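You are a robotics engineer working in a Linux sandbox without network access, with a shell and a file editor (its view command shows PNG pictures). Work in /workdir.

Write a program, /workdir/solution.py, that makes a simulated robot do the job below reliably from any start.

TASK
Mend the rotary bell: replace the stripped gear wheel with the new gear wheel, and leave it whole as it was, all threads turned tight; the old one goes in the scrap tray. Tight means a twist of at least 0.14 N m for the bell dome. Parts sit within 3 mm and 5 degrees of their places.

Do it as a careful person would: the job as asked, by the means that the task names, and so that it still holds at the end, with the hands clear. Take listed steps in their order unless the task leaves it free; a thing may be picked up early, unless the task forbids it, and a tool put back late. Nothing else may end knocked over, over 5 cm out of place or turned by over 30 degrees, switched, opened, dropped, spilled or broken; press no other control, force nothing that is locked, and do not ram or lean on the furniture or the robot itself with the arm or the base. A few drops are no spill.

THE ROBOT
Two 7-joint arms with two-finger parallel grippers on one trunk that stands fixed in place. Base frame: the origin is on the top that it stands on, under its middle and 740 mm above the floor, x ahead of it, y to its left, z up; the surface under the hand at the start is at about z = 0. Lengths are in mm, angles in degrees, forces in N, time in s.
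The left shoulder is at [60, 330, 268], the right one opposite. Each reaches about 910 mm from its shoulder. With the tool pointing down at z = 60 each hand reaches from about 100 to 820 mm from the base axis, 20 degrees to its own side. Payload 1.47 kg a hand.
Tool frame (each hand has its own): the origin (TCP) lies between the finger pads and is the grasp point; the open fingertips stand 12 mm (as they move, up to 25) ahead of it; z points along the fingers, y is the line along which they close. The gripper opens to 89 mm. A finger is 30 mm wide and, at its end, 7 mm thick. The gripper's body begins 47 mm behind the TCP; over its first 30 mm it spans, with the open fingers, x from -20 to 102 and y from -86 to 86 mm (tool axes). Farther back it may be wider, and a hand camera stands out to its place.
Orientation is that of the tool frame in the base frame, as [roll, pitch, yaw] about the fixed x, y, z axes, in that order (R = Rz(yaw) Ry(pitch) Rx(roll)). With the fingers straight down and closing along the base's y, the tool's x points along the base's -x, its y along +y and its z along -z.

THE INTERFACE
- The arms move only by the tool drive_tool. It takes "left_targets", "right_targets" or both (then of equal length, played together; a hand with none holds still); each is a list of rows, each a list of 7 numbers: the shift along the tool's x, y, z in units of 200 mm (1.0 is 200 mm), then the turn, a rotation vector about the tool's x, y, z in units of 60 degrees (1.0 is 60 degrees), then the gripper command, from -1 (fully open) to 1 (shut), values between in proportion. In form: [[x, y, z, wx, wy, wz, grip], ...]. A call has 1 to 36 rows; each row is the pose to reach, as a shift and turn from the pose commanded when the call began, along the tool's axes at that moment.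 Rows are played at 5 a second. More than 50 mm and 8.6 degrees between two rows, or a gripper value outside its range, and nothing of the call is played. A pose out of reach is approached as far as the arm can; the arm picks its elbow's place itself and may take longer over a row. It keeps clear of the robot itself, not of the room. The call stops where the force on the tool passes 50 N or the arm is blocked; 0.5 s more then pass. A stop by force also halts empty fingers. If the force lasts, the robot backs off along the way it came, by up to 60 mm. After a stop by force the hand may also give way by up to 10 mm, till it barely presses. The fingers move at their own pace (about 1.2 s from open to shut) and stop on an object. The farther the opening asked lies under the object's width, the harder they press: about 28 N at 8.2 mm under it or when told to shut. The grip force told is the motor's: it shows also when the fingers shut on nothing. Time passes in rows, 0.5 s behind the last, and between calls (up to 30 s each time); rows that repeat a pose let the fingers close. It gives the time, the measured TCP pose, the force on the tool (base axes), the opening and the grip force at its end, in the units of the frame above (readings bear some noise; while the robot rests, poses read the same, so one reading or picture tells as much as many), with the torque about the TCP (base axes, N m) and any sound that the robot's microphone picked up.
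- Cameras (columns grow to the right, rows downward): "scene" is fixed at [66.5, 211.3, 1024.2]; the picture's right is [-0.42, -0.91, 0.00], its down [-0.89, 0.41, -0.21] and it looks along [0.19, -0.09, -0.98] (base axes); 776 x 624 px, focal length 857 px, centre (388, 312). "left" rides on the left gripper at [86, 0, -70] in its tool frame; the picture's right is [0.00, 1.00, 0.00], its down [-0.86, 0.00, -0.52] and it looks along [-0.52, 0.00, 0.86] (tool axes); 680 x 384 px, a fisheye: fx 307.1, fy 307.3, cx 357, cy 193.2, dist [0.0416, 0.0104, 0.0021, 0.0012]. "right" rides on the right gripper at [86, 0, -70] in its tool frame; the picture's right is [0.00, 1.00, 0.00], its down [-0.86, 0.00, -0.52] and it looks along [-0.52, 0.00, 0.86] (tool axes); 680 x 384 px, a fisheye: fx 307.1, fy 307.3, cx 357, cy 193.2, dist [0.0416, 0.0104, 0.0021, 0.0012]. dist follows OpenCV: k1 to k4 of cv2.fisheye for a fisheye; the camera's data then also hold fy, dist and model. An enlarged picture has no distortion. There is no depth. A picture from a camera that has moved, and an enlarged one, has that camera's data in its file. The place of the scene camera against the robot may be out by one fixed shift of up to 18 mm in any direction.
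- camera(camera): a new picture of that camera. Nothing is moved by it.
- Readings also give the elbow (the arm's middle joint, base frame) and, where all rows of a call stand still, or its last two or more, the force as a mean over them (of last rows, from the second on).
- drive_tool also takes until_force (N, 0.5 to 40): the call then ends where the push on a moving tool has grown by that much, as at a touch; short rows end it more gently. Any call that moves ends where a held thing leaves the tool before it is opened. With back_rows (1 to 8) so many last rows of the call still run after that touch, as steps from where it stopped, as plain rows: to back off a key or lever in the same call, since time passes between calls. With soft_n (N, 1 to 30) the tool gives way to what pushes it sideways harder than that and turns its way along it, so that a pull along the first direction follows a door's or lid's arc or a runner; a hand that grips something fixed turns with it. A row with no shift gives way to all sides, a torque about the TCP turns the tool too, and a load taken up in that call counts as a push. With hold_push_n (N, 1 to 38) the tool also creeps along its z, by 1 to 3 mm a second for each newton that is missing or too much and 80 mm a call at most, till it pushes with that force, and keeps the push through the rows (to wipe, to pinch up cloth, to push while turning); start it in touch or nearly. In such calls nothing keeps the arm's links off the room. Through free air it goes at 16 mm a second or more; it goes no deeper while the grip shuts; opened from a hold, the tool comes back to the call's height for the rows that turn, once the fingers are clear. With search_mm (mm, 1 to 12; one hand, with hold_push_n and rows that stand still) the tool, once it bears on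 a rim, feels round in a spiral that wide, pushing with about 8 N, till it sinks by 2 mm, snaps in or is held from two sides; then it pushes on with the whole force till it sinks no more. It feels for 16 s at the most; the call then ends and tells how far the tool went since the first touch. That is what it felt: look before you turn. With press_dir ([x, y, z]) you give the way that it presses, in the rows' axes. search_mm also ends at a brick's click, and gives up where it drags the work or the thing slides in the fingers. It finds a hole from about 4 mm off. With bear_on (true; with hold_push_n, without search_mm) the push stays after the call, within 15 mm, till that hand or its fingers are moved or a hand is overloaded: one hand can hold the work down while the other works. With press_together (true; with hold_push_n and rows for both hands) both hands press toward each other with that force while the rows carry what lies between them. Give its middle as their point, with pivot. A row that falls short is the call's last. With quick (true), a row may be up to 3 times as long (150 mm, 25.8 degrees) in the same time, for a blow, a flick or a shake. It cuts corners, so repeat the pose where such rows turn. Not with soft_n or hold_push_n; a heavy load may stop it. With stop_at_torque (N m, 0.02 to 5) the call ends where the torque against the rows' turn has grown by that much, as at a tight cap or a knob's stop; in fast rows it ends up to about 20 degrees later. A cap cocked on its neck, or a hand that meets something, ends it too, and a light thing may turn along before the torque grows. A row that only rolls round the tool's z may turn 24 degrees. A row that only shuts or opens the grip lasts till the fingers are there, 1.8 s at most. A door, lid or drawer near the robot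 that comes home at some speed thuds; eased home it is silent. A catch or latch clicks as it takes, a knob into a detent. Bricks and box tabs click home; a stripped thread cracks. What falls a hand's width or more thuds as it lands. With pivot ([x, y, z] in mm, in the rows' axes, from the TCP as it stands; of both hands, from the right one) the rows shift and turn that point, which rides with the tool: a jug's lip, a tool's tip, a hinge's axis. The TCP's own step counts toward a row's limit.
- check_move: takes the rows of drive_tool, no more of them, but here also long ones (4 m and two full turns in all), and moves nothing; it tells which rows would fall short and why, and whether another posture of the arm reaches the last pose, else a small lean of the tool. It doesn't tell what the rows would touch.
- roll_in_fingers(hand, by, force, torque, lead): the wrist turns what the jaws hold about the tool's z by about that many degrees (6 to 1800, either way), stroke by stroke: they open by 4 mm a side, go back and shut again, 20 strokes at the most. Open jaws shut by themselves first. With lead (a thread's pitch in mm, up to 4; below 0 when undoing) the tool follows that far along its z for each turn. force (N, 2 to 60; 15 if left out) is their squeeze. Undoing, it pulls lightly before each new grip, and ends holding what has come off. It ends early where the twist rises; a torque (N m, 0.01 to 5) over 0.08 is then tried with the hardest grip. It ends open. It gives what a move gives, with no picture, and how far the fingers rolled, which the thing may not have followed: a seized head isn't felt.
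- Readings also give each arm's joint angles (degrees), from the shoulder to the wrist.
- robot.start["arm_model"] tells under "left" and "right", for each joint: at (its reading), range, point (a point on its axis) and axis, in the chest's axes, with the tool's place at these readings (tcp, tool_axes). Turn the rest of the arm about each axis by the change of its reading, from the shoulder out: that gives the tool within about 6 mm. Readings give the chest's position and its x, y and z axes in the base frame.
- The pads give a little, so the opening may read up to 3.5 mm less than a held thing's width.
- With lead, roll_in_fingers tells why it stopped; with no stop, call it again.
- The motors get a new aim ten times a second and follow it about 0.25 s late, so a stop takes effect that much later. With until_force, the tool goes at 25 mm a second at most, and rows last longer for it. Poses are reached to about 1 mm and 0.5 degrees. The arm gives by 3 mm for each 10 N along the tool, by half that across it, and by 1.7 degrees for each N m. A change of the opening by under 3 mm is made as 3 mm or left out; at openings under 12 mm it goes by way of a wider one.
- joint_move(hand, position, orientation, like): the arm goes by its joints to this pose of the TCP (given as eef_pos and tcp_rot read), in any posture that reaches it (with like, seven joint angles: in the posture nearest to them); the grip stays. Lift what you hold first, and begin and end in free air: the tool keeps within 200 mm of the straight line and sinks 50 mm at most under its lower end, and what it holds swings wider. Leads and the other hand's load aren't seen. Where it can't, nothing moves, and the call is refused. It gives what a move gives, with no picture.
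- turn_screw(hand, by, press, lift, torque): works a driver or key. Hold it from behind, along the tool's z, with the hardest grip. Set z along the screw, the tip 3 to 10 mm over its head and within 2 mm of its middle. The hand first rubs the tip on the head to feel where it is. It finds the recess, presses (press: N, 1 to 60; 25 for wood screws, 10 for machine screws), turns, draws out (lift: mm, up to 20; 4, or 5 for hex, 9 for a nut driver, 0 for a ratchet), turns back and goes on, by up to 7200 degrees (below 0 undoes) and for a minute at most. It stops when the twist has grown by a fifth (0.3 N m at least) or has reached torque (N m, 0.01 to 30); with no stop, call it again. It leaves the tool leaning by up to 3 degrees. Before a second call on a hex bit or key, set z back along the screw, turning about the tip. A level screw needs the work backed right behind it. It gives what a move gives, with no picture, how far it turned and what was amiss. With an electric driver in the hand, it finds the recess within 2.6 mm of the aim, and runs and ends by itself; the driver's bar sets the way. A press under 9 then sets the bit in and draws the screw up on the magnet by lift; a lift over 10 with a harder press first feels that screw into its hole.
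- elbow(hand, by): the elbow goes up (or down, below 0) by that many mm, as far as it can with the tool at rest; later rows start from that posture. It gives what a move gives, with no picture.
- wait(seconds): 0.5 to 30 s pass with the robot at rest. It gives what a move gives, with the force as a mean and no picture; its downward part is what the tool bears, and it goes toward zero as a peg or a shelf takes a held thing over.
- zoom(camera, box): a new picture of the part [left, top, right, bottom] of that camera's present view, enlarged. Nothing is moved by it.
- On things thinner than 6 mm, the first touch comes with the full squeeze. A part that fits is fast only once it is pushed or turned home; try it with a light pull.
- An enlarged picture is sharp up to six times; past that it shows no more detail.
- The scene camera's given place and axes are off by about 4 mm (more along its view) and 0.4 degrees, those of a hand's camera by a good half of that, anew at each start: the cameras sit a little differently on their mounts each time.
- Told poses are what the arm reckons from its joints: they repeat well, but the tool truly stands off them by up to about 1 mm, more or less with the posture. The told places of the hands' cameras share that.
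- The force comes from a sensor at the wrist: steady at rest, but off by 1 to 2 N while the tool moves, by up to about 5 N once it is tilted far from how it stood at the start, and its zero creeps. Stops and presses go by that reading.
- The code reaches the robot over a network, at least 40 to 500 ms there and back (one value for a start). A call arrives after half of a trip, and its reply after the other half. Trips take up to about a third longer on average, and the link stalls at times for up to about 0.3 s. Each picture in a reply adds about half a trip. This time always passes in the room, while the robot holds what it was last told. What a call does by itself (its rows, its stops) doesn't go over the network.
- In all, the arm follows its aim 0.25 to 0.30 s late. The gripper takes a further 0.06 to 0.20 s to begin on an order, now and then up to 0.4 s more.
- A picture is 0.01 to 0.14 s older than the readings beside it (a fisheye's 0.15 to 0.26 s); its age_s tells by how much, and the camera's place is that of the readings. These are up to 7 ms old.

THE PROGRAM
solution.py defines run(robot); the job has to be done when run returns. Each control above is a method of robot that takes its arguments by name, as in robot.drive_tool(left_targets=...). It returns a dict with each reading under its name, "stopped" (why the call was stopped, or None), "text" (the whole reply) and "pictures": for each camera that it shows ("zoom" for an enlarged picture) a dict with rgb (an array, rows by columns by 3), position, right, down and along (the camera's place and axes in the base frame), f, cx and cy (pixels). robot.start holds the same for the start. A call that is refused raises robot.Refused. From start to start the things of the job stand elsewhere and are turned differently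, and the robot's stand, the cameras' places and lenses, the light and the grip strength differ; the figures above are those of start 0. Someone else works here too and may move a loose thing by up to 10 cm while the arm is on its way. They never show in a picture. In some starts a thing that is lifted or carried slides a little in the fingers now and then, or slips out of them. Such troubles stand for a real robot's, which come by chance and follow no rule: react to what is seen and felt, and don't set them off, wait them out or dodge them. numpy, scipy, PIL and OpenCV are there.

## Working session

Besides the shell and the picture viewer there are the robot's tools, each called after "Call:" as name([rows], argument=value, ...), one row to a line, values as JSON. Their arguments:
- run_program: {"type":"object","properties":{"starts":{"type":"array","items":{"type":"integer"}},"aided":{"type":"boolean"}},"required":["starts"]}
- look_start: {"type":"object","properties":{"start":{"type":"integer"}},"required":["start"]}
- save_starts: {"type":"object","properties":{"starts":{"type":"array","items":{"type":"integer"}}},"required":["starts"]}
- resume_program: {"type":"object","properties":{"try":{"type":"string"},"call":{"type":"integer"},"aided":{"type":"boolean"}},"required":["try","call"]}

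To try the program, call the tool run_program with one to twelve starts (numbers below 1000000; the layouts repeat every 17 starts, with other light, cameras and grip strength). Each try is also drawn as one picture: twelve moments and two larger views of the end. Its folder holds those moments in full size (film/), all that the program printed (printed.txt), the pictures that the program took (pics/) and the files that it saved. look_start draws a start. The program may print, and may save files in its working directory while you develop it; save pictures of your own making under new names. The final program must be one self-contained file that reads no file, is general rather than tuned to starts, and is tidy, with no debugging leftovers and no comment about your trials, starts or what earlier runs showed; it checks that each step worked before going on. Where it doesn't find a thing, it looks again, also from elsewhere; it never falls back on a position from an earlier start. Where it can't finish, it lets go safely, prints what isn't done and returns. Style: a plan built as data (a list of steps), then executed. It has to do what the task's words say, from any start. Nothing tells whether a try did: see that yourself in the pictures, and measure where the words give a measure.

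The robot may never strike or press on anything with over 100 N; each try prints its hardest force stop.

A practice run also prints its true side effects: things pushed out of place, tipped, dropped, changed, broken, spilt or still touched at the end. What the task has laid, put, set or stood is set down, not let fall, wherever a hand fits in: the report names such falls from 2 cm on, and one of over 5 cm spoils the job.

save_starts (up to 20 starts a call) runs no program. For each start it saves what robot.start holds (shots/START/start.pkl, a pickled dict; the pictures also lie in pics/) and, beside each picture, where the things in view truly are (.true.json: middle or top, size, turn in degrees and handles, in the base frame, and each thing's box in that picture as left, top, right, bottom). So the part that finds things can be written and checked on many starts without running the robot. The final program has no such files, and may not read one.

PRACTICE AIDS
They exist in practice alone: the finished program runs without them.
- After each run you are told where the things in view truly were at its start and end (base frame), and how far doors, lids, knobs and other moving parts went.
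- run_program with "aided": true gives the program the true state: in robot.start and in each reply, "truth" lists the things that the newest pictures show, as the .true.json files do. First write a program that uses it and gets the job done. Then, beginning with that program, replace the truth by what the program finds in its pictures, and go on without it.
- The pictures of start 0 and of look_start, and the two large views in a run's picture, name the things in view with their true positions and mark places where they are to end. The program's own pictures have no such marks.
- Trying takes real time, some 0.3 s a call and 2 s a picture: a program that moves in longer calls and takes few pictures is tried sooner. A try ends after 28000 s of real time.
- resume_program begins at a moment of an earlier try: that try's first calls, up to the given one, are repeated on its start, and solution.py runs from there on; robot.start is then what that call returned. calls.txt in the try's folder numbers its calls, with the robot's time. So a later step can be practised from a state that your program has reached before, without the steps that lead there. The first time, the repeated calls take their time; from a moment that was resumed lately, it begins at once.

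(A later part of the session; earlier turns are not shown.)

Call:
run_program(starts=[1], aided=true)

```text
start 1: the program crashed; ended at 159 s after 148 calls; force stops 0; side effects: none; picture: runs/009_start1/film.png
truly, at the start (base frame, mm): new gear wheel middle [408.0, 33.0, 6.0], turned -35.0 degrees; bell dome middle [318.0, 170.0, 74.0], turned -90.0 degrees; bell scrap top [207.0, 149.0, 4.0], turned 43.0 degrees; thumb lever middle [296.0, 186.0, 56.0], turned to -0.0 degrees (shut 0.0, open 24.0); blue plug middle [387.0, -138.0, 6.0], turned 90.0 degrees; scrap tray middle [207.0, 149.0, 13.0], turned 43.0 degrees; blue lead middle [288.0, -170.0, 3.0]; bell parts board middle [388.0, 340.0, 10.0], turned -90.0 degrees; blue plug middle [387.0, -202.0, 6.0], turned 90.0 degrees; bell leaflet middle [605.0, 295.0, 133.0], turned -90.0 degrees; black plug middle [387.0, -248.0, 6.0], turned 90.0 degrees
truly, at the end (base frame, mm): new gear wheel middle [408.0, 33.0, 6.0], turned -35.0 degrees; bell dome middle [318.0, 170.0, 74.0], turned -90.0 degrees; bell scrap top [207.0, 149.0, 4.0], turned 43.0 degrees; thumb lever middle [296.0, 186.0, 56.0], turned to -0.0 degrees (shut 0.0, open 24.0); scrap tray middle [207.0, 149.0, 13.0], turned 43.0 degrees; blue plug middle [387.0, -138.0, 6.0], turned 90.0 degrees; blue lead middle [288.0, -170.0, 3.0]; bell parts board middle [388.0, 340.0, 10.0], turned -90.0 degrees; blue plug middle [387.0, -202.0, 6.0], turned 90.0 degrees; bell leaflet middle [605.0, 295.0, 133.0], turned -90.0 degrees; black plug middle [387.0, -248.0, 6.0], turned 90.0 degrees; black lead middle [288.0, -280.0, 3.0]; black plug middle [387.0, -312.0, 6.0], turned 90.0 degrees
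truly, parts that move: thumb lever turns from 0 (shut) to 24 (open) degrees: -0 at the start, -0 to -0 on the way, -0 at the end
, -40.0, -51.7, 155.0, -36.3, 58.4, -29.1]
[ 0.  0. 17.] -> [-0.6 -0.4 16.5] err [-0.6 -0.4 -0.5] [180.0, 0.0, -90.0] [83.8, -39.7, -51.9, 155.4, -36.5, 57.7, -29.0]
[ 0.48  0.32 14.  ] -> [ 0.3  0.1 14.3] err [-0.18 -0.22  0.3 ] [180.0, 0.0, -90.0] [83.9, -39.3, -52.4, 155.5, -36.7, 57.1, -29.2]
[ 0.24  0.24 11.  ] -> [ 0.1 -0.2 10.5] err [-0.14 -0.44 -0.5 ] [180.0, 0.0, -90.0] [84.0, -38.8, -52.9, 155.8, -36.9, 56.3, -29.2]
[0.16 0.4  8.  ] -> [-0.3  0.5  8.5] err [-0.46  0.1   0.5 ] [180.0, 0.0, -90.0] [83.9, -38.6, -53.0, 156.1, -37.1, 55.8, -29.2]
[0.4 0.  5. ] -> [0.  0.2 4.8] err [-0.4  0.2 -0.2] [180.0, 0.0, -90.0] [84.1, -38.0, -53.6, 156.3, -37.2, 55.0, -29.2]
closed loop
[ 0.  0. 20.] -> [-0.6 -0.1 19.5] err [-0.6 -0.1 -0.5] [179.9, 0.1, -90.0] [83.9, -40.0, -51.7, 155.0, -36.4, 58.5, -29.0]
[ 0.  0. 17.] -> [-0.2 -0.1 17. ] err [-0.2 -0.1  0. ] [180.0, 0.0, -90.0] [83.8, -39.8, -52.0, 155.3, -36.6, 57.8, -29.0]
[ 0.16  0.08 14.  ] -> [-0.2 -0.2 13.7] err [-0.36 -0.28 -0.3 ] [180.0, 0.0, -90.0] [84.0, -39.3, -52.4, 155.5, -36.8, 57.1, -29.1]
[ 0.32  0.24 11.  ] -> [-0.1 -0.3 11.2] err [-0.42 -0.54  0.2 ] [180.0, 0.0, -90.0] [84.1, -38.9, -52.8, 155.7, -36.9, 56.4, -29.1]
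[0.4  0.48 8.  ] -> [0.8 0.4 7.9] err [ 0.4  -0.08 -0.1 ] [180.0, 0.0, -90.0] [84.1, -38.4, -53.4, 156.0, -37.1, 55.6, -29.2]
[-0.24  0.16  5.  ] -> [-1.1  0.3  4.4] err [-0.86  0.14 -0.6 ] [180.0, 0.0, -90.0] [84.1, -38.1, -53.6, 156.4, -37.3, 54.9, -29.0]
closed loop
[ 0.  0. 20.] -> [ -4.  118.3  18.6] err [ -4.  118.3  -1.4] [180.0, 0.0, -90.0] [99.3, -26.3, -55.1, 147.6, -27.6, 51.6, -24.8]
Traceback (most recent call last):
  File "solution.py", line 115, in run
    st(P+[0,0,z]+c,until_force=5,step=1.5); c[:2]-=0.8*(L.p-P)[:2]
    ~~^^^^^^^^^^^^^^^^^^^^^^^^^^^^^^^^^^^^
  File "solution.py", line 98, in st
    L.go(p,Y,verbose=False,**kw)
    ~~~~^^^^^^^^^^^^^^^^^^^^^^^^
  File "solution.py", line 78, in go
    s.r=s.robot.drive_tool(**{s.h+'_targets':rows},**kw)
        ~~~~~~~~~~~~~~~~~~^^^^^^^^^^^^^^^^^^^^^^^^^^^^^^
Refused: the rows must be a list of 1 to 36 entries
```

```bash
cd /workdir; cat runs/009_start1/printed.txt | cut -c1-150
```

```text
go [388. 340. 100.] t=3.9 pos=[387.5, 339.5, 99.3] rot=[179.9, -0.2, -90.1] F=[-0.3, -0.3, -0.3] T=[0.04, -0.04, 0.0] op=88.8 gf=0.2 j=[70.2, -45.3, -
axis 0
[0.25 0.   0.  ] -> [ 0.  -0.2 -0.2] err [-0.25 -0.2  -0.2 ] [179.8, -0.1, -90.1] [70.3, -45.2, -73.2, 151.4, -52.5, 58.7, -52.4]
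[0.5 0.  0. ] -> [ 0.  -0.2 -0.2] err [-0.5 -0.2 -0.2] [179.8, -0.1, -90.1] [70.3, -45.2, -73.2, 151.4, -52.5, 58.7, -52.4]
[0.75 0.   0.  ] -> [ 0.  -0.2 -0.2] err [-0.75 -0.2  -0.2 ] [179.8, -0.1, -90.1] [70.3, -45.2, -73.2, 151.4, -52.5, 58.7, -52.4]
[1. 0. 0.] -> [ 0.  -0.2 -0.2] err [-1.  -0.2 -0.2] [179.8, -0.1, -90.1] [70.3, -45.2, -73.2, 151.4, -52.5, 58.7, -52.4]
[1.25 0.   0.  ] -> [ 1.3  0.  -0.1] err [ 0.05  0.   -0.1 ] [179.8, -0.1, -90.1] [70.7, -45.0, -73.5, 151.2, -52.4, 58.6, -52.4]
[1.5 0.  0. ] -> [1.3 0.  0. ] err [-0.2  0.   0. ] [179.8, -0.1, -90.1] [70.7, -45.0, -73.5, 151.2, -52.4, 58.6, -52.4]
[1.75 0.   0.  ] -> [1.4 0.  0. ] err [-0.35  0.    0.  ] [179.8, -0.1, -90.1] [70.7, -45.0, -73.5, 151.2, -52.4, 58.6, -52.4]
[2. 0. 0.] -> [1.4 0.  0. ] err [-0.6  0.   0. ] [179.8, -0.1, -90.1] [70.7, -45.0, -73.5, 151.2, -52.4, 58.6, -52.4]
[1.75 0.   0.  ] -> [1.4 0.  0. ] err [-0.35  0.    0.  ] [179.8, -0.1, -90.1] [70.7, -45.0, -73.5, 151.2, -52.4, 58.6, -52.4]
[1.5 0.  0. ] -> [1.3 0.  0. ] err [-0.2  0.   0. ] [179.8, -0.1, -90.1] [70.7, -45.0, -73.5, 151.2, -52.4, 58.6, -52.4]
[1.25 0.   0.  ] -> [1.4 0.  0. ] err [0.15 0.   0.  ] [179.8, -0.1, -90.1] [70.7, -45.0, -73.5, 151.2, -52.4, 58.6, -52.4]
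[1. 0. 0.] -> [1.4 0.  0. ] err [0.4 0.  0. ] [179.8, -0.1, -90.1] [70.7, -45.0, -73.5, 151.2, -52.4, 58.6, -52.4]
[0.75 0.   0.  ] -> [ 0.2 -0.1  0.1] err [-0.55 -0.1   0.1 ] [179.8, -0.1, -90.1] [70.3, -45.1, -73.2, 151.4, -52.5, 58.6, -52.4]
[0.5 0.  0. ] -> [ 0.2 -0.2  0. ] err [-0.3 -0.2  0. ] [179.8, -0.1, -90.1] [70.3, -45.1, -73.2, 151.4, -52.5, 58.6, -52.4]
[0.25 0.   0.  ] -> [ 0.2 -0.2  0. ] err [-0.05 -0.2   0.  ] [179.8, -0.1, -90.1] [70.3, -45.1, -73.2, 151.4, -52.5, 58.6, -52.4]
[0. 0. 0.] -> [ 0.2 -0.2  0. ] err [ 0.2 -0.2  0. ] [179.8, -0.1, -90.1] [70.3, -45.1, -73.2, 151.4, -52.5, 58.6, -52.4]
[-0.25  0.    0.  ] -> [ 0.2 -0.2  0. ] err [ 0.45 -0.2   0.  ] [179.8, -0.1, -90.1] [70.3, -45.1, -73.2, 151.4, -52.5, 58.6, -52.4]
[-0.5  0.   0. ] -> [ 0.2 -0.2  0. ] err [ 0.7 -0.2  0. ] [179.8, -0.1, -90.1] [70.3, -45.1, -73.2, 151.4, -52.5, 58.6, -52.4]
[0. 0. 0.] -> [ 0.2 -0.2  0. ] err [ 0.2 -0.2  0. ] [179.8, -0.1, -90.1] [70.3, -45.1, -73.2, 151.4, -52.5, 58.6, -52.4]
axis 1
[0.   0.25 0.  ] -> [ 0.2 -0.2  0. ] err [ 0.2  -0.45  0.  ] [179.8, -0.1, -90.1] [70.3, -45.1, -73.2, 151.4, -52.5, 58.6, -52.4]
[0.  0.5 0. ] -> [ 0.2 -0.2  0. ] err [ 0.2 -0.7  0. ] [179.8, -0.1, -90.1] [70.3, -45.1, -73.2, 151.4, -52.5, 58.6, -52.4]
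[0.   0.75 0.  ] -> [ 0.2 -0.2  0. ] err [ 0.2  -0.95  0.  ] [179.8, -0.1, -90.1] [70.3, -45.1, -73.2, 151.4, -52.5, 58.6, -52.4]
[0. 1. 0.] -> [ 0.2 -0.2  0. ] err [ 0.2 -1.2  0. ] [179.8, -0.1, -90.1] [70.3, -45.1, -73.2, 151.4, -52.5, 58.6, -52.4]
[0.   1.25 0.  ] -> [ 0.3  1.4 -0.1] err [ 0.3   0.15 -0.1 ] [179.8, -0.1, -90.1] [70.1, -45.2, -73.3, 151.4, -52.5, 58.7, -52.6]
[0.  1.5 0. ] -> [ 0.3  1.3 -0.1] err [ 0.3 -0.2 -0.1] [179.8, -0.1, -90.1] [70.1, -45.2, -73.3, 151.4, -52.5, 58.7, -52.6]
[0.   1.75 0.  ] -> [ 0.3  1.3 -0.1] err [ 0.3  -0.45 -0.1 ] [179.8, -0.1, -90.1] [70.1, -45.2, -73.3, 151.4, -52.5, 58.7, -52.6]
[0. 2. 0.] -> [ 0.3  1.3 -0.1] err [ 0.3 -0.7 -0.1] [179.8, -0.1, -90.1] [70.1, -45.2, -73.3, 151.4, -52.5, 58.7, -52.6]
[0.   1.75 0.  ] -> [ 0.3  1.3 -0.1] err [ 0.3  -0.45 -0.1 ] [179.8, -0.1, -90.1] [70.1, -45.2, -73.3, 151.4, -52.5, 58.7, -52.6]
[0.  1.5 0. ] -> [ 0.3  1.3 -0.1] err [ 0.3 -0.2 -0.1] [179.8, -0.1, -90.1] [70.1, -45.2, -73.3, 151.4, -52.5, 58.7, -52.6]
[0.   1.25 0.  ] -> [ 0.3  1.3 -0.1] err [ 0.3   0.05 -0.1 ] [179.8, -0.1, -90.1] [70.1, -45.2, -73.3, 151.4, -52.5, 58.7, -52.6]
[0. 1. 0.] -> [ 0.3  1.2 -0.1] err [ 0.3  0.2 -0.1] [179.8, -0.1, -90.1] [70.1, -45.2, -73.3, 151.4, -52.5, 58.7, -52.6]
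[0.   0.75 0.  ] -> [ 0.1 -0.3 -0.3] err [ 0.1  -1.05 -0.3 ] [179.8, -0.1, -90.1] [70.3, -45.1, -73.2, 151.5, -52.5, 58.6, -52.4]
[0.  0.5 0. ] -> [ 0.1 -0.3 -0.3] err [ 0.1 -0.8 -0.3] [179.8, -0.1, -90.1] [70.3, -45.1, -73.2, 151.5, -52.5, 58.6, -52.4]
[0.   0.25 0.  ] -> [ 0.1 -0.2 -0.3] err [ 0.1  -0.45 -0.3 ] [179.8, -0.1, -90.1] [70.3, -45.1, -73.2, 151.4, -52.5, 58.6, -52.4]
[0. 0. 0.] -> [ 0.1 -0.3 -0.3] err [ 0.1 -0.3 -0.3] [179.8, -0.1, -90.1] [70.3, -45.1, -73.2, 151.5, -52.5, 58.6, -52.4]
[ 0.   -0.25  0.  ] -> [ 0.1 -0.2 -0.3] err [ 0.1   0.05 -0.3 ] [179.8, -0.1, -90.1] [70.3, -45.1, -73.2, 151.4, -52.5, 58.6, -52.4]
[ 0.  -0.5  0. ] -> [ 0.1 -0.2 -0.3] err [ 0.1  0.3 -0.3] [179.8, -0.1, -90.1] [70.3, -45.1, -73.2, 151.5, -52.5, 58.6, -52.4]
[0. 0. 0.] -> [ 0.1 -0.3 -0.3] err [ 0.1 -0.3 -0.3] [179.8, -0.1, -90.1] [70.3, -45.1, -73.2, 151.4, -52.5, 58.6, -52.4]
axis 2
[0.   0.   0.25] -> [ 0.1 -0.2 -0.3] err [ 0.1  -0.2  -0.55] [179.8, -0.1, -90.1] [70.3, -45.1, -73.2, 151.5, -52.5, 58.6, -52.4]
[0.  0.  0.5] -> [ 0.1 -0.2 -0.3] err [ 0.1 -0.2 -0.8] [179.8, -0.1, -90.1] [70.3, -45.1, -73.2, 151.5, -52.5, 58.6, -52.4]
[0.   0.   0.75] -> [ 0.2 -0.1  0.8] err [ 0.2  -0.1   0.05] [179.8, -0.1, -90.1] [70.1, -45.2, -73.0, 151.4, -52.3, 58.8, -52.4]
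[0. 0. 1.] -> [ 0.1 -0.1  0.7] err [ 0.1 -0.1 -0.3] [179.8, -0.1, -90.1] [70.2, -45.2, -73.0, 151.4, -52.3, 58.8, -52.4]
[0.   0.   1.25] -> [ 0.1 -0.1  0.7] err [ 0.1  -0.1  -0.55] [179.8, -0.1, -90.1] [70.2, -45.2, -73.0, 151.4, -52.3, 58.8, -52.4]
[0.  0.  1.5] -> [ 0.1 -0.1  0.7] err [ 0.1 -0.1 -0.8] [179.8, -0.1, -90.1] [70.2, -45.2, -73.0, 151.4, -52.3, 58.8, -52.4]
[0.   0.   1.75] -> [ 0.1 -0.1  0.7] err [ 0.1  -0.1  -1.05] [179.8, -0.1, -90.1] [70.2, -45.2, -73.0, 151.4, -52.3, 58.8, -52.4]
[0. 0. 2.] -> [0.1 0.1 1.9] err [ 0.1  0.1 -0.1] [179.8, -0.1, -90.1] [70.0, -45.3, -72.8, 151.4, -52.2, 58.9, -52.5]
[0.   0.   1.75] -> [0.  0.1 1.8] err [0.   0.1  0.05] [179.8, -0.1, -90.1] [70.0, -45.2, -72.8, 151.4, -52.2, 58.9, -52.5]
[0.  0.  1.5] -> [0.1 0.1 0.5] err [ 0.1  0.1 -1. ] [179.8, -0.1, -90.1] [70.2, -45.1, -73.0, 151.4, -52.3, 58.7, -52.5]
[0.   0.   1.25] -> [0.1 0.1 0.5] err [ 0.1   0.1  -0.75] [179.8, -0.1, -90.1] [70.2, -45.1, -73.0, 151.4, -52.3, 58.7, -52.5]
[0. 0. 1.] -> [0.1 0.1 0.6] err [ 0.1  0.1 -0.4] [179.8, -0.1, -90.1] [70.2, -45.1, -73.0, 151.4, -52.3, 58.7, -52.5]
[0.   0.   0.75] -> [0.1 0.1 0.6] err [ 0.1   0.1  -0.15] [179.8, -0.1, -90.1] [70.2, -45.1, -73.0, 151.4, -52.3, 58.7, -52.5]
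[0.  0.  0.5] -> [0.1 0.1 0.6] err [0.1 0.1 0.1] [179.8, -0.1, -90.1] [70.2, -45.1, -73.0, 151.4, -52.3, 58.7, -52.5]
[0.   0.   0.25] -> [0.1 0.1 0.6] err [0.1  0.1  0.35] [179.8, -0.1, -90.1] [70.2, -45.1, -73.0, 151.4, -52.3, 58.7, -52.5]
[0. 0. 0.] -> [ 0.1 -0.1 -0.3] err [ 0.1 -0.1 -0.3] [179.8, -0.1, -90.1] [70.3, -45.0, -73.3, 151.5, -52.4, 58.5, -52.4]
[ 0.    0.   -0.25] -> [ 0.1 -0.1 -0.3] err [ 0.1  -0.1  -0.05] [179.8, -0.1, -90.1] [70.3, -45.0, -73.3, 151.5, -52.4, 58.5, -52.4]
[ 0.   0.  -0.5] -> [ 0.1 -0.1 -0.3] err [ 0.1 -0.1  0.2] [179.8, -0.1, -90.1] [70.3, -45.0, -73.3, 151.5, -52.4, 58.5, -52.4]
[0. 0. 0.] -> [ 0.1 -0.1 -0.3] err [ 0.1 -0.1 -0.3] [179.8, -0.1, -90.1] [70.3, -45.0, -73.3, 151.5, -52.4, 58.5, -52.4]
descent
[ 0.  0. 20.] -> [ 0.4 -0.2 20.3] err [ 0.4 -0.2  0.3] [179.9, -0.2, -90.1] [68.6, -47.4, -69.0, 150.3, -50.4, 62.7, -52.9]
[ 0.  0. 17.] -> [ 0.2 -0.4 16.9] err [ 0.2 -0.4 -0.1] [179.8, -0.1, -90.1] [69.0, -46.9, -69.7, 150.4, -50.6, 62.2, -52.8]
[ 0.  0. 14.] -> [-0.3  0.1 13.6] err [-0.3  0.1 -0.4] [179.8, -0.1, -90.1] [69.0, -46.7, -70.3, 150.7, -51.1, 61.6, -52.8]
[ 0.  0. 11.] -> [ 0.3 -0.2 11.3] err [ 0.3 -0.2  0.3] [179.8, -0.1, -90.1] [69.3, -46.4, -70.8, 150.8, -51.3, 61.0, -52.7]
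[0. 0. 8.] -> [ 0.3 -0.1  8.1] err [ 0.3 -0.1  0.1] [179.8, -0.1, -90.1] [69.7, -46.1, -71.6, 151.0, -51.7, 60.4, -52.6]
[0. 0. 5.] -> [ 0.5 -0.2  4.7] err [ 0.5 -0.2 -0.3] [179.8, -0.1, -90.1] [70.0, -45.7, -72.3, 151.1, -52.0, 59.7, -52.5]
[0. 0. 2.] -> [ 0.3 -0.2  1.6] err [ 0.3 -0.2 -0.4] [179.8, -0.1, -90.1] [70.3, -45.4, -73.0, 151.3, -52.4, 59.1, -52.4]
[ 0.  0. -1.] -> [ 0.4 -0.1 -0.9] err [ 0.4 -0.1  0.1] [179.8, -0.1, -90.1] [70.5, -45.2, -73.5, 151.4, -52.6, 58.6, -52.3]
[ 0.  0. -4.] -> [ 0.  -0.7 -4.3] err [ 0.  -0.7 -0.3] [179.8, -0.1, -90.1] [70.8, -44.8, -74.1, 151.6, -53.0, 57.9, -52.0]
[ 0.  0. -7.] -> [ 0.4 -0.2 -6.6] err [ 0.4 -0.2  0.4] [179.8, -0.1, -90.1] [71.1, -44.6, -74.8, 151.7, -53.3, 57.4, -52.0]
[  0.   0. -10.] -> [ 0.5 -0.3 -9.8] err [ 0.5 -0.3  0.2] [179.8, -0.1, -90.1] [71.6, -44.2, -75.6, 151.8, -53.7, 56.7, -51.9]
descent
[ 0.  0. 20.] -> [ 0.4 -0.3 19.6] err [ 0.4 -0.3 -0.4] [-180.0, -0.2, -90.1] [68.6, -47.3, -69.1, 150.4, -50.5, 62.5, -52.9]
[ 0.  0. 17.] -> [ 0.4  0.  16.9] err [ 0.4  0.  -0.1] [179.8, -0.1, -90.1] [68.9, -46.9, -69.7, 150.4, -50.6, 62.2, -52.9]
[ 0.  0. 14.] -> [ 0.3 -0.1 14. ] err [ 0.3 -0.1  0. ] [179.8, -0.1, -90.1] [69.1, -46.6, -70.3, 150.7, -51.0, 61.5, -52.8]
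[ 0.  0. 11.] -> [ 0.1  0.1 10.7] err [ 0.1  0.1 -0.3] [179.8, -0.1, -90.1] [69.4, -46.3, -71.0, 150.8, -51.3, 60.9, -52.7]
[0. 0. 8.] -> [0.2 0.1 8.4] err [0.2 0.1 0.4] [179.8, -0.1, -90.1] [69.5, -46.1, -71.5, 151.0, -51.6, 60.4, -52.6]
[0. 0. 5.] -> [0.5 0.1 4.9] err [ 0.5  0.1 -0.1] [179.8, -0.1, -90.1] [69.9, -45.7, -72.2, 151.1, -52.0, 59.7, -52.5]
[0. 0. 2.] -> [0.3 0.3 1.9] err [ 0.3  0.3 -0.1] [179.8, -0.1, -90.1] [70.2, -45.4, -72.9, 151.3, -52.3, 59.1, -52.4]
[ 0.  0. -1.] -> [ 0.3  0.3 -1.3] err [ 0.3  0.3 -0.3] [179.8, -0.1, -90.1] [70.5, -45.1, -73.5, 151.4, -52.7, 58.5, -52.3]
[ 0.  0. -4.] -> [ 0.6  0.1 -3.9] err [0.6 0.1 0.1] [179.8, -0.1, -90.1] [70.8, -44.8, -74.2, 151.5, -53.0, 57.9, -52.2]
[ 0.  0. -7.] -> [-0.2 -0.5 -7.2] err [-0.2 -0.5 -0.2] [179.8, -0.1, -90.1] [71.1, -44.5, -74.8, 151.8, -53.3, 57.3, -52.0]
[  0.   0. -10.] -> [ -0.2  -0.5 -10.2] err [-0.2 -0.5 -0.2] [179.8, -0.1, -90.1] [71.4, -44.2, -75.5, 151.9, -53.7, 56.7, -51.9]
descent uf
[ 0.  0. 20.] -> [ 0.  -0.5 20.3] err [ 0.  -0.5  0.3] [-180.0, -0.1, -90.1] [68.5, -47.2, -68.9, 150.4, -50.3, 62.5, -52.9]
[ 0.  0. 17.] -> [-0.1 -0.2 17.4] err [-0.1 -0.2  0.4] [179.8, -0.1, -90.1] [68.8, -46.9, -69.5, 150.5, -50.5, 62.1, -52.9]
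[ 0.  0. 14.] -> [ 0.  -0.6 13.7] err [ 0.  -0.6 -0.3] [179.8, -0.1, -90.1] [69.1, -46.5, -70.2, 150.7, -50.9, 61.4, -52.8]
[ 0.  0. 11.] -> [ 0.1  0.  10.5] err [ 0.1  0.  -0.5] [179.8, -0.1, -90.1] [69.3, -46.2, -70.9, 150.9, -51.2, 60.8, -52.7]
[0. 0. 8.] -> [ 0.1 -0.2  7.9] err [ 0.1 -0.2 -0.1] [179.8, -0.1, -90.1] [69.5, -46.0, -71.4, 151.0, -51.5, 60.3, -52.7]
[0. 0. 5.] -> [ 0.3 -0.1  4.9] err [ 0.3 -0.1 -0.1] [179.8, -0.1, -90.1] [69.8, -45.6, -72.1, 151.2, -51.9, 59.6, -52.6]
[0. 0. 2.] -> [0.1 0.  1.8] err [ 0.1  0.  -0.2] [179.8, -0.1, -90.1] [70.1, -45.3, -72.8, 151.3, -52.2, 59.0, -52.5]
[ 0.  0. -1.] -> [ 0.3 -0.1 -1.3] err [ 0.3 -0.1 -0.3] [179.8, -0.1, -90.1] [70.4, -45.0, -73.5, 151.5, -52.6, 58.4, -52.4]
[ 0.  0. -4.] -> [ 0.4 -0.2 -3.7] err [ 0.4 -0.2  0.3] [179.8, -0.1, -90.1] [70.7, -44.7, -74.1, 151.6, -52.9, 57.9, -52.3]
[ 0.  0. -7.] -> [ 0.2  0.4 -6.9] err [0.2 0.4 0.1] [179.8, -0.1, -90.1] [71.1, -44.4, -74.8, 151.7, -53.2, 57.2, -52.2]
[  0.   0. -10.] -> [ 0.4  0.2 -9.9] err [0.4 0.2 0.1] [179.8, -0.1, -90.1] [71.4, -44.0, -75.5, 151.8, -53.6, 56.6, -52.1]
descent uf
[ 0.  0. 20.] -> [ 0.6  0.2 20.2] err [0.6 0.2 0.2] [-180.0, -0.1, -90.1] [68.4, -47.2, -69.0, 150.4, -50.3, 62.5, -53.1]
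[ 0.  0. 17.] -> [-0.4 -0.3 17.1] err [-0.4 -0.3  0.1] [179.8, -0.1, -90.1] [68.7, -46.8, -69.5, 150.6, -50.5, 62.1, -52.9]
[ 0.  0. 14.] -> [ 0.1  0.1 13.8] err [ 0.1  0.1 -0.2] [179.8, -0.1, -90.1] [69.0, -46.5, -70.3, 150.7, -50.9, 61.4, -52.9]
[ 0.  0. 11.] -> [ 0.1  0.2 10.8] err [ 0.1  0.2 -0.2] [179.8, -0.1, -90.1] [69.3, -46.2, -70.9, 150.9, -51.2, 60.8, -52.8]
[0. 0. 8.] -> [0.3 0.2 8. ] err [0.3 0.2 0. ] [179.8, -0.1, -90.1] [69.4, -45.9, -71.4, 151.0, -51.5, 60.3, -52.8]
[0. 0. 5.] -> [0.5 0.5 4.8] err [ 0.5  0.5 -0.2] [179.8, -0.1, -90.1] [69.8, -45.5, -72.2, 151.2, -51.9, 59.6, -52.7]
[0. 0. 2.] -> [0.  0.1 1.4] err [ 0.   0.1 -0.6] [179.8, -0.1, -90.1] [70.1, -45.2, -72.9, 151.4, -52.2, 58.9, -52.5]
[ 0.  0. -1.] -> [-0.1  0.2 -0.9] err [-0.1  0.2  0.1] [179.8, -0.1, -90.1] [70.3, -44.9, -73.4, 151.5, -52.5, 58.4, -52.4]
[ 0.  0. -4.] -> [ 0.3  0.  -4.2] err [ 0.3  0.  -0.2] [179.8, -0.1, -90.1] [70.7, -44.6, -74.2, 151.6, -52.9, 57.7, -52.3]
[ 0.  0. -7.] -> [ 0.2  0.  -6.8] err [0.2 0.  0.2] [179.8, -0.1, -90.1] [71.0, -44.3, -74.8, 151.7, -53.2, 57.2, -52.2]
[  0.   0. -10.] -> [  0.3   0.4 -10.1] err [ 0.3  0.4 -0.1] [179.8, -0.1, -90.1] [71.4, -43.9, -75.6, 151.8, -53.6, 56.5, -52.1]
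closed loop
[ 0.  0. 20.] -> [ 0.8  0.2 20.2] err [0.8 0.2 0.2] [179.7, -0.1, -90.1] [68.5, -46.6, -69.0, 150.2, -49.8, 62.4, -53.3]
[ 0.  0. 17.] -> [ 0.2  0.2 16.6] err [ 0.2  0.2 -0.4] [179.8, -0.1, -90.1] [68.6, -46.4, -69.5, 150.5, -50.3, 61.7, -53.2]
[-0.16 -0.16 14.  ] -> [-0.1 -0.9 13.8] err [ 0.06 -0.74 -0.2 ] [179.8, -0.1, -90.1] [68.8, -46.1, -70.1, 150.8, -50.6, 61.0, -53.0]
[-0.08  0.56 11.  ] -> [-0.4  0.7 11.2] err [-0.32  0.14  0.2 ] [179.8, -0.1, -90.1] [68.8, -46.0, -70.5, 151.0, -50.9, 60.6, -53.1]
[0.24 0.   8.  ] -> [0.2 0.  8. ] err [-0.04  0.    0.  ] [179.8, -0.1, -90.1] [69.3, -45.5, -71.3, 151.1, -51.2, 59.9, -52.9]
[0.08 0.   5.  ] -> [ 0.6 -0.2  4.9] err [ 0.52 -0.2  -0.1 ] [179.8, -0.1, -90.1] [69.7, -45.1, -72.1, 151.2, -51.5, 59.2, -52.8]
closed loop
[ 0.  0. 20.] -> [-0.2 -0.3 20.2] err [-0.2 -0.3  0.2] [179.7, -0.1, -90.1] [68.4, -46.6, -68.8, 150.3, -49.8, 62.4, -53.3]
[ 0.  0. 17.] -> [-0.4 -0.4 16.6] err [-0.4 -0.4 -0.4] [179.8, -0.1, -90.1] [68.5, -46.4, -69.4, 150.7, -50.2, 61.6, -53.2]
[ 0.32  0.32 14.  ] -> [ 0.7 -0.2 14. ] err [ 0.38 -0.52  0.  ] [179.8, -0.1, -90.1] [68.8, -46.1, -70.1, 150.7, -50.5, 61.1, -53.2]
[-0.24  0.48 11.  ] -> [-0.5  0.6 10.5] err [-0.26  0.12 -0.5 ] [179.8, -0.1, -90.1] [68.9, -45.8, -70.7, 151.0, -50.9, 60.5, -53.1]
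[ 0.16 -0.    8.  ] -> [-0.1  0.1  7.8] err [-0.26  0.1  -0.2 ] [179.8, -0.1, -90.1] [69.2, -45.5, -71.3, 151.1, -51.2, 59.9, -53.0]
[ 0.24 -0.08  5.  ] -> [0.3 0.  4.5] err [ 0.06  0.08 -0.5 ] [179.8, -0.1, -90.1] [69.6, -45.1, -72.0, 151.2, -51.5, 59.2, -52.9]
closed loop
[ 0.  0. 20.] -> [-0.3  0.3 19.6] err [-0.3  0.3 -0.4] [179.8, 0.0, -90.1] [68.4, -46.7, -68.9, 150.4, -50.0, 62.3, -53.2]
[ 0.  0. 17.] -> [-0.1  0.1 17. ] err [-0.1  0.1  0. ] [179.8, -0.1, -90.1] [68.5, -46.5, -69.4, 150.6, -50.3, 61.8, -53.2]
[ 0.08 -0.08 14.  ] -> [ 0.1 -0.3 13.8] err [ 0.02 -0.22 -0.2 ] [179.8, -0.1, -90.1] [68.9, -46.1, -70.1, 150.7, -50.6, 61.1, -53.1]
[ 0.    0.16 11.  ] -> [ 0.2 -0.2 11.4] err [ 0.2  -0.36  0.4 ] [179.8, -0.1, -90.1] [69.1, -45.9, -70.7, 150.8, -50.8, 60.6, -53.0]
[-0.16  0.32  8.  ] -> [0.1 0.1 8.1] err [ 0.26 -0.22  0.1 ] [179.8, -0.1, -90.1] [69.3, -45.5, -71.3, 151.1, -51.2, 59.9, -52.9]
[-0.24  0.24  5.  ] -> [-0.4 -0.6  4.5] err [-0.16 -0.84 -0.5 ] [179.8, -0.1, -90.1] [69.6, -45.2, -71.9, 151.4, -51.6, 59.3, -52.7]
closed loop
[ 0.  0. 20.] -> [-0.5 -0.4 19.8] err [-0.5 -0.4 -0.2] [179.9, 0.0, -90.0] [83.9, -40.2, -51.7, 155.0, -36.3, 58.5, -29.1]
[ 0.  0. 17.] -> [-0.3 -0.2 16.6] err [-0.3 -0.2 -0.4] [-180.0, 0.0, -90.0] [83.9, -39.8, -52.0, 155.3, -36.6, 57.7, -29.0]
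[ 0.24  0.16 14.  ] -> [-0.3 -0.3 14.2] err [-0.54 -0.46  0.2 ] [-180.0, 0.0, -90.0] [84.0, -39.4, -52.4, 155.5, -36.7, 57.1, -29.0]
[ 0.48  0.4  11.  ] -> [ 0.   0.  10.7] err [-0.48 -0.4  -0.3 ] [-180.0, 0.0, -90.0] [84.1, -38.9, -52.9, 155.8, -37.0, 56.3, -29.1]
[0.48 0.4  8.  ] -> [-0.1 -0.5  8.2] err [-0.58 -0.9   0.2 ] [-180.0, 0.0, -90.0] [84.2, -38.5, -53.3, 156.0, -37.1, 55.7, -29.1]
[0.56 0.8  5.  ] -> [0.7 0.7 4.7] err [ 0.14 -0.1  -0.3 ] [-180.0, 0.0, -90.0] [84.2, -37.9, -53.8, 156.2, -37.4, 54.9, -29.2]
closed loop
[ 0.  0. 20.] -> [-0.1  0.1 19.6] err [-0.1  0.1 -0.4] [179.9, 0.1, -90.0] [83.8, -40.0, -51.7, 155.0, -36.3, 58.4, -29.1]
[ 0.  0. 17.] -> [-0.6 -0.4 16.5] err [-0.6 -0.4 -0.5] [180.0, 0.0, -90.0] [83.8, -39.7, -51.9, 155.4, -36.5, 57.7, -29.0]
[ 0.48  0.32 14.  ] -> [ 0.3  0.1 14.3] err [-0.18 -0.22  0.3 ] [180.0, 0.0, -90.0] [83.9, -39.3, -52.4, 155.5, -36.7, 57.1, -29.2]
[ 0.24  0.24 11.  ] -> [ 0.1 -0.2 10.5] err [-0.14 -0.44 -0.5 ] [180.0, 0.0, -90.0] [84.0, -38.8, -52.9, 155.8, -36.9, 56.3, -29.2]
[0.16 0.4  8.  ] -> [-0.3  0.5  8.5] err [-0.46  0.1   0.5 ] [180.0, 0.0, -90.0] [83.9, -38.6, -53.0, 156.1, -37.1, 55.8, -29.2]
[0.4 0.  5. ] -> [0.  0.2 4.8] err [-0.4  0.2 -0.2] [180.0, 0.0, -90.0] [84.1, -38.0, -53.6, 156.3, -37.2, 55.0, -29.2]
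closed loop
[ 0.  0. 20.] -> [-0.6 -0.1 19.5] err [-0.6 -0.1 -0.5] [179.9, 0.1, -90.0] [83.9, -40.0, -51.7, 155.0, -36.4, 58.5, -29.0]
[ 0.  0. 17.] -> [-0.2 -0.1 17. ] err [-0.2 -0.1  0. ] [180.0, 0.0, -90.0] [83.8, -39.8, -52.0, 155.3, -36.6, 57.8, -29.0]
[ 0.16  0.08 14.  ] -> [-0.2 -0.2 13.7] err [-0.36 -0.28 -0.3 ] [180.0, 0.0, -90.0] [84.0, -39.3, -52.4, 155.5, -36.8, 57.1, -29.1]
[ 0.32  0.24 11.  ] -> [-0.1 -0.3 11.2] err [-0.42 -0.54  0.2 ] [180.0, 0.0, -90.0] [84.1, -38.9, -52.8, 155.7, -36.9, 56.4, -29.1]
[0.4  0.48 8.  ] -> [0.8 0.4 7.9] err [ 0.4  -0.08 -0.1 ] [180.0, 0.0, -90.0] [84.1, -38.4, -53.4, 156.0, -37.1, 55.6, -29.2]
[-0.24  0.16  5.  ] -> [-1.1  0.3  4.4] err [-0.86  0.14 -0.6 ] [180.0, 0.0, -90.0] [84.1, -38.1, -53.6, 156.4, -37.3, 54.9, -29.0]
closed loop
[ 0.  0. 20.] -> [ -4.  118.3  18.6] err [ -4.  118.3  -1.4] [180.0, 0.0, -90.0] [99.3, -26.3, -55.1, 147.6, -27.6, 51.6, -24.8]
Traceback (most recent call last):
  File "solution.py", line 115, in run
    st(P+[0,0,z]+c,until_force=5,step=1.5); c[:2]-=0.8*(L.p-P)[:2]
    ~~^^^^^^^^^^^^^^^^^^^^^^^^^^^^^^^^^^^^
  File "solution.py", line 98, in st
    L.go(p,Y,verbose=False,**kw)
    ~~~~^^^^^^^^^^^^^^^^^^^^^^^^
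  File "solution.py", line 78, in go
    s.r=s.robot.drive_tool(**{s.h+'_targets':rows},**kw)
        ~~~~~~~~~~~~~~~~~~^^^^^^^^^^^^^^^^^^^^^^^^^^^^^^
Refused: the rows must be a list of 1 to 36 entries
```

```bash
cd /workdir; ls; ls dev runs shots; cat dev/xlib.py; cat dev/util.py
```

```text
dev
pics
runs
shots
solution.py
start0
dev:
ba.py
e1.py
e2.py
e3.py
e4.py
e5.py
e6.py
e7.py
mont.py
util.py
xlib.py

runs:
002_start1
003_start1
004_start1
005_start1
006_start1
007_start0
008_start1
009_start1

shots:
0
1
10
11
12
13
14
15
16
2
3
4
5
6
7
8
9
import numpy as np, cv2, math, pickle
from scipy.spatial.transform import Rotation as Rot
def Rof(rpy): return Rot.from_euler('xyz', rpy, degrees=True).as_matrix()
def down(yaw=0.0, tilt=0.0):
    return Rot.from_euler('z', yaw, degrees=True).as_matrix() @ np.diag([-1.,1.,-1.]) @ Rot.from_euler('y', tilt, degrees=True).as_matrix()
def gcmd(mm): return float(np.clip(1-2*mm/89.0,-1,1))
def short(r,h):
    return f"t={r['t']} pos={r[h+'_eef_pos']} rot={r[h+'_tcp_rot']} F={r[h+'_wrist_force']} T={r[h+'_ft_torque']} op={r[h+'_opening']} gf={r[h+'_grasp_force']} j={r[h+'_joint angles']}"
class Arm:
    def __init__(s, robot, h):
        s.robot=robot; s.h=h; s.r=robot.start; s.g=gcmd(s.r[h+'_opening'])
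        if s.r[h+'_grasp_force']>3: s.g=gcmd(s.r[h+'_opening']-9)
    @property
    def p(s): return np.array(s.r[s.h+'_eef_pos'],float)
    @property
    def R(s): return Rof(s.r[s.h+'_tcp_rot'])
    def rows(s,p,R,step=40,astep=8,hold=0):
        d=s.R.T@(np.array(p,float)-s.p); w=Rot.from_matrix(s.R.T@R).as_rotvec(degrees=True)
        n=max(1,int(math.ceil(max(np.linalg.norm(d)/step,np.linalg.norm(w)/astep))))
        rows=[[*(d*k/n/200),*(w*k/n/60),s.g] for k in range(1,n+1)]
        return [[float(x) for x in r] for r in rows+[rows[-1]]*hold]
    def go(s,p=None,R=None,step=40,astep=8,hold=0,verbose=True,**kw):
        p=s.p if p is None else np.array(p,float); R=s.R if R is None else R
        rows=s.rows(p,R,step,astep,hold)
        s.r=s.robot.drive_tool(**{s.h+'_targets':rows},**kw)
        if verbose: print('go',np.round(p,1),short(s.r,s.h)); extra(s.r)
        return s.r
    def exact(s,p,R,n=4):
        for k in range(n):
            s.go(p,R,verbose=False)
            e=s.p-p; a=Rot.from_matrix(s.R@R.T).as_rotvec(degrees=True)
            if np.abs(e).max()<0.16 and np.abs(a).max()<0.16: break
        print('exact',k+1,np.round(p,1),short(s.r,s.h))
    def grip(s,mm):
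        s.g=gcmd(mm)
        s.r=s.robot.drive_tool(**{s.h+'_targets':[[0,0,0,0,0,0,s.g]]})
        print('grip',mm,short(s.r,s.h)); extra(s.r)
        return s.r
    def wait(s,t=0.5):
        s.r=s.robot.wait(seconds=t); print('wait',short(s.r,s.h)); extra(s.r); return s.r
def extra(r):
    for l in r['text'].split('\n'):
        if not (l.startswith('left_') or l.startswith('right_') or l.startswith('chest') or l.startswith('t:') or 'joints allow' in l): print('      |',l)
def proj(c,P):
    d=np.array(P,float)-c['position']
    x,y,z=d@c['right'],d@c['down'],d@c['along']
    if c.get('model')=='fisheye':
        r=np.hypot(x,y); th=np.arctan2(r,z); k=c['dist']
        td=th*(1+k[0]*th**2+k[1]*th**4+k[2]*th**6+k[3]*th**8)
        return np.stack([c['cx']+c['f']*td*x/r,c['cy']+c['fy']*td*y/r],-1)
    return np.stack([c['cx']+c['f']*x/z,c['cy']+c['f']*y/z],-1)
def truth(r,name):
    t=r['truth']
    if isinstance(t,dict): t=t.get('things',t)
    for x in t:
        if x['name']==name: return x
def cam_of(arm):
    R=Rof(arm.r[arm.h+'_tcp_rot']); p=np.array(arm.r[arm.h+'_eef_pos'])
    a=math.radians(31.2)
    return dict(position=p+R@[86,0,-70],right=R@[0,1,0],down=R@[-math.cos(a),0,-math.sin(a)],along=R@[-math.sin(a),0,math.cos(a)],f=307.1,fy=307.3,cx=357,cy=193.2,dist=[0.0416,0.0104,0.0021,0.0012],model='fisheye')
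def zoom_at(arm,P,half=57):
    u=proj(cam_of(arm),P)
    box=[int(max(0,u[0]-half)),int(max(0,u[1]-half)),int(min(680,u[0]+half)),int(min(384,u[1]+half))]
    r=arm.robot.zoom(camera=arm.h,box=box)
    z=r['pictures']['zoom']; print('zoom',box,z['rgb'].shape,z['f'],z['cx'],z['cy'],z['along'])
    return r
class Arm2(Arm):
    """tracks the commanded pose"""
    def __init__(s,robot,h):
        Arm.__init__(s,robot,h); s.sync()
    def sync(s): s.cp=s.p; s.cR=s.R
    def go(s,p=None,R=None,step=40,astep=8,hold=0,verbose=True,**kw):
        p=s.cp if p is None else np.array(p,float); R=s.cR if R is None else R
        d=s.cR.T@(p-s.cp); w=Rot.from_matrix(s.cR.T@R).as_rotvec(degrees=True)
        n=max(1,int(math.ceil(max(np.linalg.norm(d)/step,np.linalg.norm(w)/astep))))
        rows=[[*(d*k/n/200),*(w*k/n/60),s.g] for k in range(1,n+1)]
        rows=[[float(x) for x in r] for r in rows+[rows[-1]]*hold]
        s.r=s.robot.drive_tool(**{s.h+'_targets':rows},**kw)
        if verbose: print('go',np.round(p,1),short(s.r,s.h)); extra(s.r)
        if 'out of reach' in s.r['text'] or 'hold_push_n' in kw: s.sync()
        elif s.r['stopped']:
            v=p-s.cp; f=np.clip((s.p-s.cp)@v/max(v@v,1e-9),0,1)
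            s.cp=s.cp+f*v; s.cR=s.cR@Rot.from_rotvec(w*f,degrees=True).as_matrix()
        else: s.cp=p; s.cR=R
        return s.r
def tip(op): return float(np.interp(op,[0,12,20,30,40,58,70,89],[24.6,25.3,25.6,25.1,24.4,21.7,18.8,12.3]))
def tool_pt(arm,v): return arm.p+arm.R@np.array(v,float)
def show(robot,names=('retaining collar','bell striker','stripped gear wheel','new gear wheel','bell dome')):
    r=robot.camera(camera='scene')
    print('   TRUTH',[(t['name'],t['centre'],t['yaw'],t['tilt']) for t in r['truth'] if t['name'] in names])
import json, numpy as np, cv2
from PIL import Image
def load(p):
    p=p.replace('.png','').replace('.json','')
    c=json.load(open(p+'.json'))
    for k in ['position','right','down','along','dist']:
        if k in c: c[k]=np.array(c[k],float)
    c['rgb']=np.array(Image.open(p+'.png').convert('RGB'))
    return c
def proj(c,P):
    d=np.array(P,float)-c['position']
    x,y,z=d@c['right'],d@c['down'],d@c['along']
    if c.get('model')=='fisheye':
        r=np.hypot(x,y); th=np.arctan2(r,z); k=c['dist']
        td=th*(1+k[0]*th**2+k[1]*th**4+k[2]*th**6+k[3]*th**8)
        return np.stack([c['cx']+c['f']*td*x/r,c['cy']+c['fy']*td*y/r],-1)
    return np.stack([c['cx']+c['f']*x/z,c['cy']+c['f']*y/z],-1)
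def ray(c,u,v):
    d=c['along']+c['right']*(u-c['cx'])/c['f']+c['down']*(v-c['cy'])/c['f']
    return d/np.linalg.norm(d)
def onz(c,u,v,z):
    d=ray(c,u,v); return c['position']+d*(z-c['position'][2])/d[2]
def tri(obs):
    A=np.zeros((3,3)); b=np.zeros(3)
    for c,u,v in obs:
        d=ray(c,u,v); M=np.eye(3)-np.outer(d,d); A+=M; b+=M@c['position']
    P=np.linalg.solve(A,b)
    return P,[np.round(proj(c,P)-[u,v],1) for c,u,v in obs]
```

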